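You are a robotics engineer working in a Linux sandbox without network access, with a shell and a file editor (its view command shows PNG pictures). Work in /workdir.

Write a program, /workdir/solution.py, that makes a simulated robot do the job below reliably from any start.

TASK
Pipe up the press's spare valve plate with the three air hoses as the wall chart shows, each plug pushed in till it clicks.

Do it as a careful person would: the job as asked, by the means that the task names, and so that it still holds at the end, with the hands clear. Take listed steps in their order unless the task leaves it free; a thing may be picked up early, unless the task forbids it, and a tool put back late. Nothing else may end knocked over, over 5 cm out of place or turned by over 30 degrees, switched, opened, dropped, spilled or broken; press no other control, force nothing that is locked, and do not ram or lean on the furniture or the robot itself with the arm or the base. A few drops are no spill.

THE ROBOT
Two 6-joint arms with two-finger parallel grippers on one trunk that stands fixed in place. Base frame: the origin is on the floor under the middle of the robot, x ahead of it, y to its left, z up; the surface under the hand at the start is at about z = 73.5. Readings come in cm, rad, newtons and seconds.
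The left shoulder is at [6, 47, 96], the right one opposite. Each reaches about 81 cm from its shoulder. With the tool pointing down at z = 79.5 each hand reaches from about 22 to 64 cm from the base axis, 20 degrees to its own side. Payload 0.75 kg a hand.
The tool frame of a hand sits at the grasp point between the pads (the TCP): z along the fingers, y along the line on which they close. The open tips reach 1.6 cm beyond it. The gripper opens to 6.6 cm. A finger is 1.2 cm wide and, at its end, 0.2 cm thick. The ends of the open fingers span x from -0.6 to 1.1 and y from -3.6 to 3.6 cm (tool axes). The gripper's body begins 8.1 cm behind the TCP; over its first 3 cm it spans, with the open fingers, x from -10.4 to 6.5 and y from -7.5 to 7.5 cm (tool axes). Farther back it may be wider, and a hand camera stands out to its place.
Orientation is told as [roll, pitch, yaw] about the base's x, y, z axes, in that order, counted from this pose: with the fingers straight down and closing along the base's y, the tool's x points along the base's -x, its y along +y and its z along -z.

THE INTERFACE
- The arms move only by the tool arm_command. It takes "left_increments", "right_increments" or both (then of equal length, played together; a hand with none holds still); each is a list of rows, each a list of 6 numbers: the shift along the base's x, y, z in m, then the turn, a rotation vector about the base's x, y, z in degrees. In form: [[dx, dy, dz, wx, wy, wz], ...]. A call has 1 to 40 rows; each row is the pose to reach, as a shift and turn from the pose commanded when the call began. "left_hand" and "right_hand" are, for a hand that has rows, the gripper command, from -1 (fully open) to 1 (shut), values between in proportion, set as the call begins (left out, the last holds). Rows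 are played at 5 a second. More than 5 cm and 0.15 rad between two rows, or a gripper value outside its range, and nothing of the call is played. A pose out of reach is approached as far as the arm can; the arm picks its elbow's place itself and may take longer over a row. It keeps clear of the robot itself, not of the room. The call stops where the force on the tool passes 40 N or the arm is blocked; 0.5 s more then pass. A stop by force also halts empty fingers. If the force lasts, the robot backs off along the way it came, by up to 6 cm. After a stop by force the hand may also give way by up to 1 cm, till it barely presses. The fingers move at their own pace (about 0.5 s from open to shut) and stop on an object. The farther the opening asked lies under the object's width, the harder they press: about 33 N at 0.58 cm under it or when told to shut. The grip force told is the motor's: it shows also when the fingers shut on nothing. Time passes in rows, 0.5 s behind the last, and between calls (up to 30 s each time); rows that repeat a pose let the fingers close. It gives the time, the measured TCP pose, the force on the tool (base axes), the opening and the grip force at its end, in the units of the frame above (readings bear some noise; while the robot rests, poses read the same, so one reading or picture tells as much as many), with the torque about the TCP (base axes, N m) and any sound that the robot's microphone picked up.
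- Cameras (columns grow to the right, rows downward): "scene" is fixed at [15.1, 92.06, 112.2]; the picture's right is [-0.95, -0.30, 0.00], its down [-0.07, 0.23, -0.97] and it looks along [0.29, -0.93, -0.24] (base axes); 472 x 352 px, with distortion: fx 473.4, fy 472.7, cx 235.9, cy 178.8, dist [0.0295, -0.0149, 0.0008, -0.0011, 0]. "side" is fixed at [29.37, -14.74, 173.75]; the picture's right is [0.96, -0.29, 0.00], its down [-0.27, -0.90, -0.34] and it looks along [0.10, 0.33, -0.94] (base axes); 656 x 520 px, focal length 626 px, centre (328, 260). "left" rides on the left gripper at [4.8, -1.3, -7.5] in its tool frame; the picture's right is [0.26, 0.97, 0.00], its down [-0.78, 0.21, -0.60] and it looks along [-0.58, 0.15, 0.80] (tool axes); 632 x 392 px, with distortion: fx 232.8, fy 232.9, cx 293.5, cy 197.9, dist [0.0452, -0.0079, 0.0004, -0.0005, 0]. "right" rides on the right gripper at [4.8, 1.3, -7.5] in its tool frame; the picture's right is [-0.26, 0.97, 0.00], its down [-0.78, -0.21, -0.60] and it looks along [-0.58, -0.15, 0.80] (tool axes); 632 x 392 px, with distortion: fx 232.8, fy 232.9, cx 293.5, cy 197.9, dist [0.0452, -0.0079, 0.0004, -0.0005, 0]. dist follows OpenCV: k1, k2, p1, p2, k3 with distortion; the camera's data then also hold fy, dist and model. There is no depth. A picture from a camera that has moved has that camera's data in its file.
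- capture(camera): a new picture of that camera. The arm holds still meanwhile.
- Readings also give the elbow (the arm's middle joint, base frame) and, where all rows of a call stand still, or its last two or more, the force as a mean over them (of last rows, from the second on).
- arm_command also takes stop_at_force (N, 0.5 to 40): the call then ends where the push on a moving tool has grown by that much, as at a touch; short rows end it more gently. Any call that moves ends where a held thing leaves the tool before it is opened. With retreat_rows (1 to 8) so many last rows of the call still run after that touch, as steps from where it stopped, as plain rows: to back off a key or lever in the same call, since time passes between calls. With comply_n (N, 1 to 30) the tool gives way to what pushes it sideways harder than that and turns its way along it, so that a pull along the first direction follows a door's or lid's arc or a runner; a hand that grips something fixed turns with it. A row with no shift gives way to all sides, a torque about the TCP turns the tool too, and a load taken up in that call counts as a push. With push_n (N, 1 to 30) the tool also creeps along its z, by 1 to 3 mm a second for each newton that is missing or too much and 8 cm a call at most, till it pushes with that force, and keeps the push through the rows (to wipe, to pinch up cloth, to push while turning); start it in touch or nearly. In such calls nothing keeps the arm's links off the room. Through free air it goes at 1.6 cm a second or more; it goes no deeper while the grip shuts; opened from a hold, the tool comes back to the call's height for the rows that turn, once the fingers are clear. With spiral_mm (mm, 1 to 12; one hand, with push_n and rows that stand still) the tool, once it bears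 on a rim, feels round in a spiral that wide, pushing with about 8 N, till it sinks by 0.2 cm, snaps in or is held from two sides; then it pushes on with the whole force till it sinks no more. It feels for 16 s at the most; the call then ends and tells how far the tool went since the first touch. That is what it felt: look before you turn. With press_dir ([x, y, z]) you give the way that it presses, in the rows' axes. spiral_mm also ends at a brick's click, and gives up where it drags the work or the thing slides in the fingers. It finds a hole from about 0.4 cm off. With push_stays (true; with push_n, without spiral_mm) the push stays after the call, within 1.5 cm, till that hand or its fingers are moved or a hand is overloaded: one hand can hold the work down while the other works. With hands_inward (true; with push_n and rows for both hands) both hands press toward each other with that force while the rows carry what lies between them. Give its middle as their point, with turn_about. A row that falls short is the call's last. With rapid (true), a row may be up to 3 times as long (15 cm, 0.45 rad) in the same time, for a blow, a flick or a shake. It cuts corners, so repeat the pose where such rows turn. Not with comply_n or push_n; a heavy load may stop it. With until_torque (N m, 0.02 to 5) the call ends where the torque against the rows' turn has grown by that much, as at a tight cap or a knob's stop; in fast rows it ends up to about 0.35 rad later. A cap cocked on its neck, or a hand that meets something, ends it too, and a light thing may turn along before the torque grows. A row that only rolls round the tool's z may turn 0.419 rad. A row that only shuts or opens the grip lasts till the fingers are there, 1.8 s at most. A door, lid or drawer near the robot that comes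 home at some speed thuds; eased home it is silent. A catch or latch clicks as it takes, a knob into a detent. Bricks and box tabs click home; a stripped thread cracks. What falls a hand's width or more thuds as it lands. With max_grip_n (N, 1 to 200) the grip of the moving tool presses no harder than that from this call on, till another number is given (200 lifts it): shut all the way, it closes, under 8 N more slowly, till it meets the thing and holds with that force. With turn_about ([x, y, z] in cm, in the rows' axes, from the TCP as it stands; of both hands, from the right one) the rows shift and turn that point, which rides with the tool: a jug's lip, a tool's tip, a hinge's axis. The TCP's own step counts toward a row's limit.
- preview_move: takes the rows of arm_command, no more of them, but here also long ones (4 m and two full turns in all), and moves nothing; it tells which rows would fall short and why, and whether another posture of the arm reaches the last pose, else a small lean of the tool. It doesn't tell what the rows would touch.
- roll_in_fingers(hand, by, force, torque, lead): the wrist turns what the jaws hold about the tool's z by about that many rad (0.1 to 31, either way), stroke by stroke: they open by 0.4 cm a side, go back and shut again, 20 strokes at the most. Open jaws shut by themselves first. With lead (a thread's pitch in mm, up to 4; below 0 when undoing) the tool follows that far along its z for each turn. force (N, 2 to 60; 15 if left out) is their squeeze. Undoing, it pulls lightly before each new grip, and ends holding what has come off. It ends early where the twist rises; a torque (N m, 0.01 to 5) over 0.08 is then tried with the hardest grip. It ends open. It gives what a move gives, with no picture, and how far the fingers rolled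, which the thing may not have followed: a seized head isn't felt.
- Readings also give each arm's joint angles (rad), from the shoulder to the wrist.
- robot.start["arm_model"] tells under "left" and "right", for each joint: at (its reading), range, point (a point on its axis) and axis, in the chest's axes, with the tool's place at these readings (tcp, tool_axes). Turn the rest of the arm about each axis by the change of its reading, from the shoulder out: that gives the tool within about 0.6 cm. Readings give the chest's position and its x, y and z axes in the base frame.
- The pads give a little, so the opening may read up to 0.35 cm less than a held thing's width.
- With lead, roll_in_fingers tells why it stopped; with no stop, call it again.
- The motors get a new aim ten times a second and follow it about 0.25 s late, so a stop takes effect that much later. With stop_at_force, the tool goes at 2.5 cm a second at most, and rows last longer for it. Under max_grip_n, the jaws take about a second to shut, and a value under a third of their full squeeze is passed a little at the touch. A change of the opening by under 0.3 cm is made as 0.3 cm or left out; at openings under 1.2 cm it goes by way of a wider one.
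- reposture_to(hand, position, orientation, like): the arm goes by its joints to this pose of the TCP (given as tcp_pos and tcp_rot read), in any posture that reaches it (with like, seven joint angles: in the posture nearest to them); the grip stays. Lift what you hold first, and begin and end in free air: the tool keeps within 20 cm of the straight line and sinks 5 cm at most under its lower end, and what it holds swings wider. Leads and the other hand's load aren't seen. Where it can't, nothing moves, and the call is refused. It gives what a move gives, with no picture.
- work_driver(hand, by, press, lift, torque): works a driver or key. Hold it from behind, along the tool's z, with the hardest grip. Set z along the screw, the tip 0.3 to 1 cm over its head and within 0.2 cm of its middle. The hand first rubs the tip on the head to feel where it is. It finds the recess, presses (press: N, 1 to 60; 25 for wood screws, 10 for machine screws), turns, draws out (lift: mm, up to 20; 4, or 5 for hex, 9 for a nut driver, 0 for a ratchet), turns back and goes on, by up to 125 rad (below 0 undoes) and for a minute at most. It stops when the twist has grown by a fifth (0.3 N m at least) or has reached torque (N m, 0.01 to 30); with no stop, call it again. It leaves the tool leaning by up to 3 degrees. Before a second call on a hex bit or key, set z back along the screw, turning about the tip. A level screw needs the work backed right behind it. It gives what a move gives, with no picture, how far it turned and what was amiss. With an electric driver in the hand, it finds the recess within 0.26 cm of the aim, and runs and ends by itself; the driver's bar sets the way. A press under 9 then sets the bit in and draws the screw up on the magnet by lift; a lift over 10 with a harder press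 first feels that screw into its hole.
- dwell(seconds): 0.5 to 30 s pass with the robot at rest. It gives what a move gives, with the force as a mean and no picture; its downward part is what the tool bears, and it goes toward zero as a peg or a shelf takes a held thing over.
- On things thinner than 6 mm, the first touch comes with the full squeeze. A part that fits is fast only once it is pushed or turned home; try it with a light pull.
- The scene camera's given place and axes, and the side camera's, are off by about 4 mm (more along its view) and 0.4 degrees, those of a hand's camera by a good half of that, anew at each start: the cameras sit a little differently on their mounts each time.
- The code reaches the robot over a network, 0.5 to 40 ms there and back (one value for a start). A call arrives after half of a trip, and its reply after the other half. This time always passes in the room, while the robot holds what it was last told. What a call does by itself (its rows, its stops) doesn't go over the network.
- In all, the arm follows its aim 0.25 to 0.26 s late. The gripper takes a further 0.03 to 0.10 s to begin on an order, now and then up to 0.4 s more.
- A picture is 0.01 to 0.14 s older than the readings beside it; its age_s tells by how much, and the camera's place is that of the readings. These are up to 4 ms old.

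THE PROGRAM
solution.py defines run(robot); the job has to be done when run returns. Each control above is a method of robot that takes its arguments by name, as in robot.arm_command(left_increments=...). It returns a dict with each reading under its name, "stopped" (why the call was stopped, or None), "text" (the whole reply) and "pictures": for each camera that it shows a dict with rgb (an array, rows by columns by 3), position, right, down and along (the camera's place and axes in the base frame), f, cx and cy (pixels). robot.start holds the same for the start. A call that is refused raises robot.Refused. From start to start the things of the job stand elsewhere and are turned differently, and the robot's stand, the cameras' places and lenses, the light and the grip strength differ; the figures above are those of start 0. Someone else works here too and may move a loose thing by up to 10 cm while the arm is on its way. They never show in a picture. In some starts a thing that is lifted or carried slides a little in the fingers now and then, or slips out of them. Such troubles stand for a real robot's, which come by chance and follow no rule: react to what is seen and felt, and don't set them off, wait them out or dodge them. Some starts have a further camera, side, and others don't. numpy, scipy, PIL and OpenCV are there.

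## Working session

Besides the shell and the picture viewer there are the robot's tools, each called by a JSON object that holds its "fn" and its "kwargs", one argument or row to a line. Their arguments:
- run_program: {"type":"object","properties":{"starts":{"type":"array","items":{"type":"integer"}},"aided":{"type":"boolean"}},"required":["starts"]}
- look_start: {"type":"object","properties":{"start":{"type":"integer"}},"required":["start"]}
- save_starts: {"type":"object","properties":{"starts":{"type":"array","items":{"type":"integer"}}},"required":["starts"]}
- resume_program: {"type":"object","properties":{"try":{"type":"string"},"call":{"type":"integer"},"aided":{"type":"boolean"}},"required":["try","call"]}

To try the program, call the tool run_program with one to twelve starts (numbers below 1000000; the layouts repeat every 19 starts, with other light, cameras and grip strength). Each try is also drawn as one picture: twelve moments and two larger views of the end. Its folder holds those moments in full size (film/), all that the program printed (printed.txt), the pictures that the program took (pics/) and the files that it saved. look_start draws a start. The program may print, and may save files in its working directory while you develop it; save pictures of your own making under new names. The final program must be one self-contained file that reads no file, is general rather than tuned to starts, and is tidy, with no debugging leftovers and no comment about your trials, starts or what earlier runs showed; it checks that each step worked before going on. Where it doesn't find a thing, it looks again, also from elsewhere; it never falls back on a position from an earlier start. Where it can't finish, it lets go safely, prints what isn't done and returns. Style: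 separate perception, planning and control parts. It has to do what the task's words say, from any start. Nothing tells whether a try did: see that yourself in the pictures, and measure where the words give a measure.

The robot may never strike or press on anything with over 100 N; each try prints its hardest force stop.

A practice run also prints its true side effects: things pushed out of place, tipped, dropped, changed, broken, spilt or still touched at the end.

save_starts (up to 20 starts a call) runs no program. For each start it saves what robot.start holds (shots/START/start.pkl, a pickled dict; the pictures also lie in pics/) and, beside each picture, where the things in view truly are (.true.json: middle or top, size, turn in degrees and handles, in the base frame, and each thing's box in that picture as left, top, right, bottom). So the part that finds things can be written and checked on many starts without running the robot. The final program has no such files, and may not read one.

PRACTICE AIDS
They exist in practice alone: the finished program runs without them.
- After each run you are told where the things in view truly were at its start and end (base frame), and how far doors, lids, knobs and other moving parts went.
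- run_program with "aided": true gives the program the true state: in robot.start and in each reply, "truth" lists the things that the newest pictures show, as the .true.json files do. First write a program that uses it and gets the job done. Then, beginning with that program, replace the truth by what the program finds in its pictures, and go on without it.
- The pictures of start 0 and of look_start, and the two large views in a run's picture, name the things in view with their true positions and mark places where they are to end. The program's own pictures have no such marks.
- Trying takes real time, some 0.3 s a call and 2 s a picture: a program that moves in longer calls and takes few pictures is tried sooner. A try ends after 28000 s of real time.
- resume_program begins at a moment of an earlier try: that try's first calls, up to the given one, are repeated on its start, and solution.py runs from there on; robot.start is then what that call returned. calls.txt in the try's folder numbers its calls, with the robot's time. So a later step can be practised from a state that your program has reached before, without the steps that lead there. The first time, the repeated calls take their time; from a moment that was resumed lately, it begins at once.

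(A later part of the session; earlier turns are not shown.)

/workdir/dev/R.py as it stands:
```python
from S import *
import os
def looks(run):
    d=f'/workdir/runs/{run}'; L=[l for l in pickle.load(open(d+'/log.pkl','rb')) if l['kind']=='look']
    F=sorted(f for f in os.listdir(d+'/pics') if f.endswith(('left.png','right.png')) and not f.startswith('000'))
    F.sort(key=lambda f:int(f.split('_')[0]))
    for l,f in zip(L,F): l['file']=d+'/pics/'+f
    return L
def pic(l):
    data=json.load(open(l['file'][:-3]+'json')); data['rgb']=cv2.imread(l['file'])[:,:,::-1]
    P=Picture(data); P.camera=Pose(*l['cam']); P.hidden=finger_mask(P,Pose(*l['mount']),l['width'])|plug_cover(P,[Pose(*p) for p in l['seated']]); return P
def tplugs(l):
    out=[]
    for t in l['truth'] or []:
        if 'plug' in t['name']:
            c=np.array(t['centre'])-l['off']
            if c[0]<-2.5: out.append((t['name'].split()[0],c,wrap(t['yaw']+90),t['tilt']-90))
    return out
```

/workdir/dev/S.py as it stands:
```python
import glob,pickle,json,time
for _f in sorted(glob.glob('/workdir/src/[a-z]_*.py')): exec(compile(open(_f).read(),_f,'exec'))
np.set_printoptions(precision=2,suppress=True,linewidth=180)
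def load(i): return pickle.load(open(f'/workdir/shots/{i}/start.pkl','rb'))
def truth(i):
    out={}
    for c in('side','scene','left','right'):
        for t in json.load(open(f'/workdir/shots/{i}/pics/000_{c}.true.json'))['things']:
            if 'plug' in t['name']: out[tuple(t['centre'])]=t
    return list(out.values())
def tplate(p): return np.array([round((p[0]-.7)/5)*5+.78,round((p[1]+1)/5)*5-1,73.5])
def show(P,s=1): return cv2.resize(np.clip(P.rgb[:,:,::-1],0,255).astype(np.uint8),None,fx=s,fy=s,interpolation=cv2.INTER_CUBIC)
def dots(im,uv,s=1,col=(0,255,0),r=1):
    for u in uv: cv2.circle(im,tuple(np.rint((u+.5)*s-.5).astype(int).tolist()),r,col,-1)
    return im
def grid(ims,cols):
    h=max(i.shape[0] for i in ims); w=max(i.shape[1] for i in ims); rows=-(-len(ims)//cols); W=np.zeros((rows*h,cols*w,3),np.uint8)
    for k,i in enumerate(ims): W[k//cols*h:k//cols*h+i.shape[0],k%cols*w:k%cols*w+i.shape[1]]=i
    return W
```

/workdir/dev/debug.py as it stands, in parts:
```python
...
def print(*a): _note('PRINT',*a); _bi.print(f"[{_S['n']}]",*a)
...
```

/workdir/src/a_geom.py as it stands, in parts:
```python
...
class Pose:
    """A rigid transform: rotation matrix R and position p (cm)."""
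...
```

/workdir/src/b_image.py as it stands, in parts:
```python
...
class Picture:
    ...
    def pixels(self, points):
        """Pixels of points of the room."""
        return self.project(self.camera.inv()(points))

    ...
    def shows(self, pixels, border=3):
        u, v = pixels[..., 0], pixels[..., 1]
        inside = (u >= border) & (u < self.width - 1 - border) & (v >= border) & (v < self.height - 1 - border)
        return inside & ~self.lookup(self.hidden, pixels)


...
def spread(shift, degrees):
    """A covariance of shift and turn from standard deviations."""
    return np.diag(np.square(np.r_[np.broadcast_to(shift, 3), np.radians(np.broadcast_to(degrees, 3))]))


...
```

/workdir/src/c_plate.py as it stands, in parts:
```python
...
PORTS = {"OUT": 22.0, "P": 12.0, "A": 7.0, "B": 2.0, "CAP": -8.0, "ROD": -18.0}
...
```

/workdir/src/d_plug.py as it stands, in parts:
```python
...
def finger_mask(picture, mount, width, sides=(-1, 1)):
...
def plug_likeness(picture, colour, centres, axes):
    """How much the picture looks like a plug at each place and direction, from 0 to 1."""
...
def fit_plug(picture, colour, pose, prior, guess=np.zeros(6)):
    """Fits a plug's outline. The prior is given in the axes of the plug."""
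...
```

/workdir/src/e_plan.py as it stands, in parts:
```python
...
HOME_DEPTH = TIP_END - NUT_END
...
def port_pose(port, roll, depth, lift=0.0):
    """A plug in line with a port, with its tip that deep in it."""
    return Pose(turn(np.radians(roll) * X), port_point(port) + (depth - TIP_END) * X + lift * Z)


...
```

View /workdir/v/a.png

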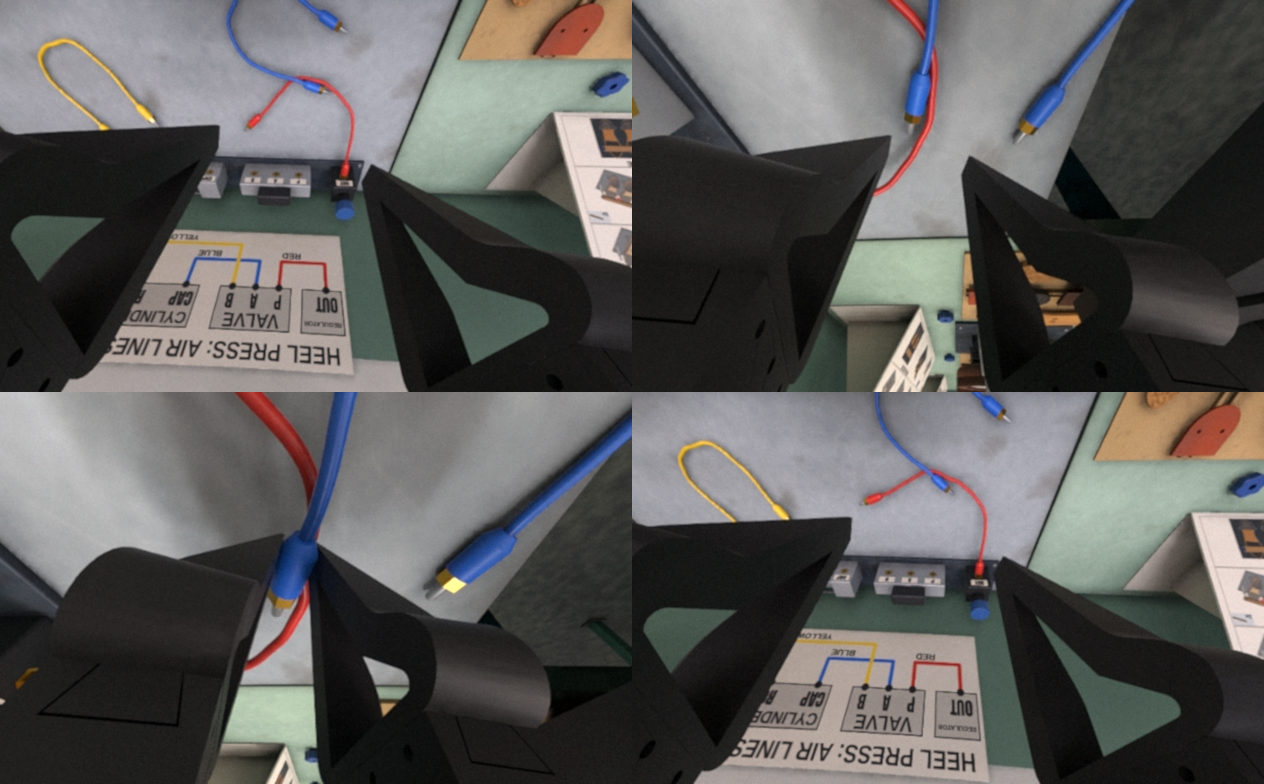

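```bash
cd /workdir; grep -n "def port_point" -A4 src/c_plate.py; sed -n '/^def locate_camera/,/^def read_chart/p' src/c_plate.py; cd dev; cat > u20.py <<'E'
from R import *
import sys
from multiprocessing import Pool
CH={'red':('OUT','P'),'blue':('A','CAP'),'yellow':('B','ROD')}
def depth_in(picture,colour,port):
    home=port_pose(port,0,HOME_DEPTH)
    shifts=np.arange(-1.6,0.3,0.1)
    scores=plug_likeness(picture,colour,home.p+np.outer(shifts,X),np.tile(X,(len(shifts),1)))
    pose,fit=fit_plug(picture,colour,home,spread([0.6,0.08,0.05],[0.01,1,1.5]),np.r_[shifts[(scores+0.05*shifts).argmax()],np.zeros(5)])
    return pose.p[0],scores.max(),fit.agreeing,fit.share,np.sqrt(fit.covariance[0,0]),picture.shows(picture.pixels(home(np.array([[-2,0,0],[0.5,0,0]])))).all()
def job(run):
    out=[]
    L=[l for l in looks(run) if not l['hold'] and l['cam'][1][2]>27 and l['width']>6]
    for l in L[::2]+L[1::4]:
        P=pic(l); P.hidden=finger_mask(P,Pose(*l['mount']),l['width'])
        for col,ports in CH.items():
            for port in ports:
                t=[np.array(t['centre'])-l['off'] for t in l['truth'] or [] if t['name']==col+' hose plug']
                t=[c for c in t if c[0]>-3 and abs(c[1]-PORTS[port])<.6 and c[2]>4]
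                s=any(abs(p[1][1]-PORTS[port])<.1 for p in l['seated'])
                out.append((run,l['n'],l['arm'],port,s,t[0][0] if t else np.nan,*depth_in(P,col,port),bool(l['fit'])))
    return out
if __name__=='__main__':
    R=sum(Pool(6).map(job,[os.path.basename(d) for d in sorted(glob.glob('/workdir/runs/013_start*'))]),[])
    pickle.dump(R,open('/tmp/seat.pkl','wb'))
    for port in PORTS:
        for arm in('left','right'):
            r=[x for x in R if x[3]==port and x[2]==arm and x[11]]; a=np.array([x[5:11] for x in r if x[4] and x[5]==x[5]],float).reshape(-1,6); b=np.array([x[5:11] for x in r if not x[4]],float).reshape(-1,6)
            if len(a): e=a[:,1]-a[:,0]; print(port,arm,len(a),'err',np.percentile(e,[0,10,50,90,100]),'like',np.percentile(a[:,2],[0,10,50]),'share',np.percentile(a[:,4],[0,10,50]),'sd %.2f'%np.median(a[:,5]),'| empty',len(b),np.percentile(b[:,2],[90,100]) if len(b) else '')
E
nproc; time python u20.py
```

```text
23:def port_point(port):
24-    return np.array([PORT_FACE, PORTS[port], PORT_HEIGHT])
25-
26-
27-def ring(count):
def locate_camera(picture, holder, mount, prior, covered):
    """Fits the change of the holder's pose with which the camera on it sees the plate as pictured."""
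    def to_camera(change):
        return (holder.moved(change[:3], change[3:]) @ mount).inv()

    camera = holder @ mount
    fit = fit_edges(picture, to_camera, plate_edges, prior, (6, 4, 2, 2), covered=covered)
    sway = min(3 * np.sqrt(np.diag(prior)[3:].max()), 0.12)
    if fit.share < 0.6 or sway > 0.05:
        edges = plate_edges(camera.p)
        pixels, normals = edges.in_picture(picture, camera.inv())
        seen = picture.shows(pixels, -20)
        if seen.sum() > 20:
            steps = np.arange(-sway, sway, 2.5 / picture.focal[0])
            spins = np.array(list(itertools.product(steps, steps, np.linspace(-sway, sway, 7) / 2))) @ camera.R.T
            pixels = (picture.project(np.array([(edges.point[seen] - camera.p) @ turn(w) @ camera.R for w in batch]))
                      for batch in np.array_split(spins, 7))
            spin = spins[edge_support(picture, edges[seen], pixels, normals[seen], 1.5).argmax()]
            guess = np.r_[np.cross(spin, holder.p - camera.p), spin]
            other = fit_edges(picture, to_camera, plate_edges, prior, (8, 5, 3, 2, 2), guess, covered)
            fit = max(fit, other, key=lambda f: f.agreeing)
    return fit if fit.agreeing >= 25 and fit.share >= 0.4 else None


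def read_chart(pictures):
2
OUT left 136 err [-0.13 -0.09 -0.04  0.01  0.05] like [0.42 0.46 0.56] share [1. 1. 1.] sd 0.06 | empty 42 [0. 0.]
P left 96 err [-0.09 -0.08 -0.04  0.01  0.03] like [0.63 0.68 0.73] share [1. 1. 1.] sd 0.06 | empty 68 [0. 0.]
A left 51 err [-0.16 -0.14 -0.05 -0.01  0.01] like [0.58 0.59 0.67] share [1. 1. 1.] sd 0.06 | empty 127 [0.   0.08]
B left 39 err [-0.07  0.01  0.07  0.11  0.12] like [0.74 0.8  0.9 ] share [1. 1. 1.] sd 0.06 | empty 102 [0. 0.]
B right 9 err [0.   0.03 0.09 0.14 0.15] like [0.76 0.78 0.82] share [1. 1. 1.] sd 0.06 | empty 20 [0.08 0.1 ]
CAP left 3 err [-0.04 -0.03 -0.02  0.    0.01] like [0.47 0.49 0.55] share [1. 1. 1.] sd 0.06 | empty 9 [0.09 0.1 ]
CAP right 37 err [-0.08 -0.03 -0.01  0.04  0.08] like [0.64 0.69 0.84] share [1. 1. 1.] sd 0.06 | empty 45 [0. 0.]
ROD right 36 err [0.03 0.03 0.06 0.12 0.18] like [0.8  0.87 1.  ] share [1. 1. 1.] sd 0.06 | empty 57 [0.   0.08]
real	0m26.260s
user	0m48.895s
sys	0m0.605s
```

```bash
cd /workdir; cat src/a_geom.py | sed -n 1,85p; sed -n 1,25p src/c_plate.py; grep -n "def hose_cover" -A6 src/c_plate.py
```

```text
import itertools
from collections import Counter
from dataclasses import dataclass, field
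from functools import cache

import cv2
import numpy as np
from scipy import ndimage
from scipy.linalg import block_diag
from scipy.spatial.transform import Rotation


# ======================================================================================
# Geometry
# ======================================================================================

X, Y, Z = np.eye(3)


def unit(v):
    v = np.asarray(v, float)
    return v / np.maximum(np.linalg.norm(v, axis=-1, keepdims=True), 1e-9)


def turn(spin):
    return cv2.Rodrigues(np.asarray(spin, float))[0]


def rotvec(matrix):
    return Rotation.from_matrix(matrix).as_rotvec()


def level(heading):
    """Horizontal unit vector at a heading in degrees."""
    return np.array([np.cos(np.radians(heading)), np.sin(np.radians(heading)), 0.0])


def heading_of(v):
    return float(np.degrees(np.arctan2(v[1], v[0])))


def wrap(degrees):
    return (degrees + 180.0) % 360.0 - 180.0


def wrap_angles(radians):
    return (radians + np.pi) % (2 * np.pi) - np.pi


class Pose:
    """A rigid transform: rotation matrix R and position p (cm)."""

    def __init__(self, R=np.eye(3), p=(0.0, 0.0, 0.0)):
        self.R, self.p = np.array(R, float), np.array(p, float)

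    def __matmul__(self, other):
        return Pose(self.R @ other.R, self.R @ other.p + self.p)

    def __call__(self, points):
        return np.asarray(points, float) @ self.R.T + self.p

    def inv(self):
        return Pose(self.R.T, -self.R.T @ self.p)

    def moved(self, shift, spin=(0.0, 0.0, 0.0)):
        """Shifted, and turned about its own origin; both are given in the outer axes."""
        return Pose(turn(spin) @ self.R, self.p + shift)

    def to(self, other):
        """The shift and turn (six numbers) that lead from this pose to the other."""
        return np.r_[other.p - self.p, rotvec(other.R @ self.R.T)]


TOOL_DOWN = np.diag([-1.0, 1.0, -1.0])


def tool_axes(heading, tilt, roll=0.0):
    """Fingers tilted from straight down towards the heading, then rolled about the heading."""
    return Rotation.from_euler("ZXY", [heading, roll, -tilt], degrees=True).as_matrix() @ TOOL_DOWN


class Kinematics:
    """A six-joint arm, elbow up. Joints: waist, shoulder, elbow, forearm roll, wrist bend, wrist roll."""

    def __init__(self, model, chest):
# ======================================================================================
# Perception: the valve plate and the wall chart
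# ======================================================================================
# The work frame stands on the table under the middle of the port faces, x into the ports, z up.

PORTS = {"OUT": 22.0, "P": 12.0, "A": 7.0, "B": 2.0, "CAP": -8.0, "ROD": -18.0}
PORT_FACE, PORT_HEIGHT, WALL = -0.08, 4.45, 8.6

# Corners, brightness (none where the body is no plain box) and edge radius of each body on the plate.
BODIES = [((-1.19, -26.9, 0.0), (9.19, 26.9, 0.86), 55, 0.08),
          ((0.0, 19.52, 0.86), (4.88, 24.47, 7.95), 30, 0.2),
          ((0.0, -0.69, 0.86), (3.48, 14.69, 7.95), 145, 0.2),
          ((0.0, -10.18, 0.86), (4.91, -5.82, 7.95), 145, 0.2),
          ((0.0, -20.18, 0.86), (4.91, -15.82, 7.95), 145, 0.2),
          ((0.27, 3.6, 7.95), (3.33, 10.4, 10.9), None, 0.0),
          ((0.3, -18.0, 1.2), (4.6, -8.0, 7.2), None, 0.0),
          ((0.6, 20.2, 7.95), (4.2, 23.8, 13.0), None, 0.0),
          ((1.5, -25.0, 3.0), (4.0, -18.0, 5.5), None, 0.0)]
LOW, HIGH = (np.array([body[k] for body in BODIES]) for k in (0, 1))
BRIGHTNESS = np.array([body[2] or np.nan for body in BODIES] + [165, 95])


def port_point(port):
    return np.array([PORT_FACE, PORTS[port], PORT_HEIGHT])

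84:def hose_cover(picture):
85-    """Pixels that a red or blue hose covers."""
86-    return grown(np.maximum(picture.paint["red"], picture.paint["blue"]) > 0.9, 7)
87-
88-
89-def find_plate(picture, table_height):
90-    """Searches a picture of a fixed camera for the plate. Gives its pose in the base frame, and the fit."""
```

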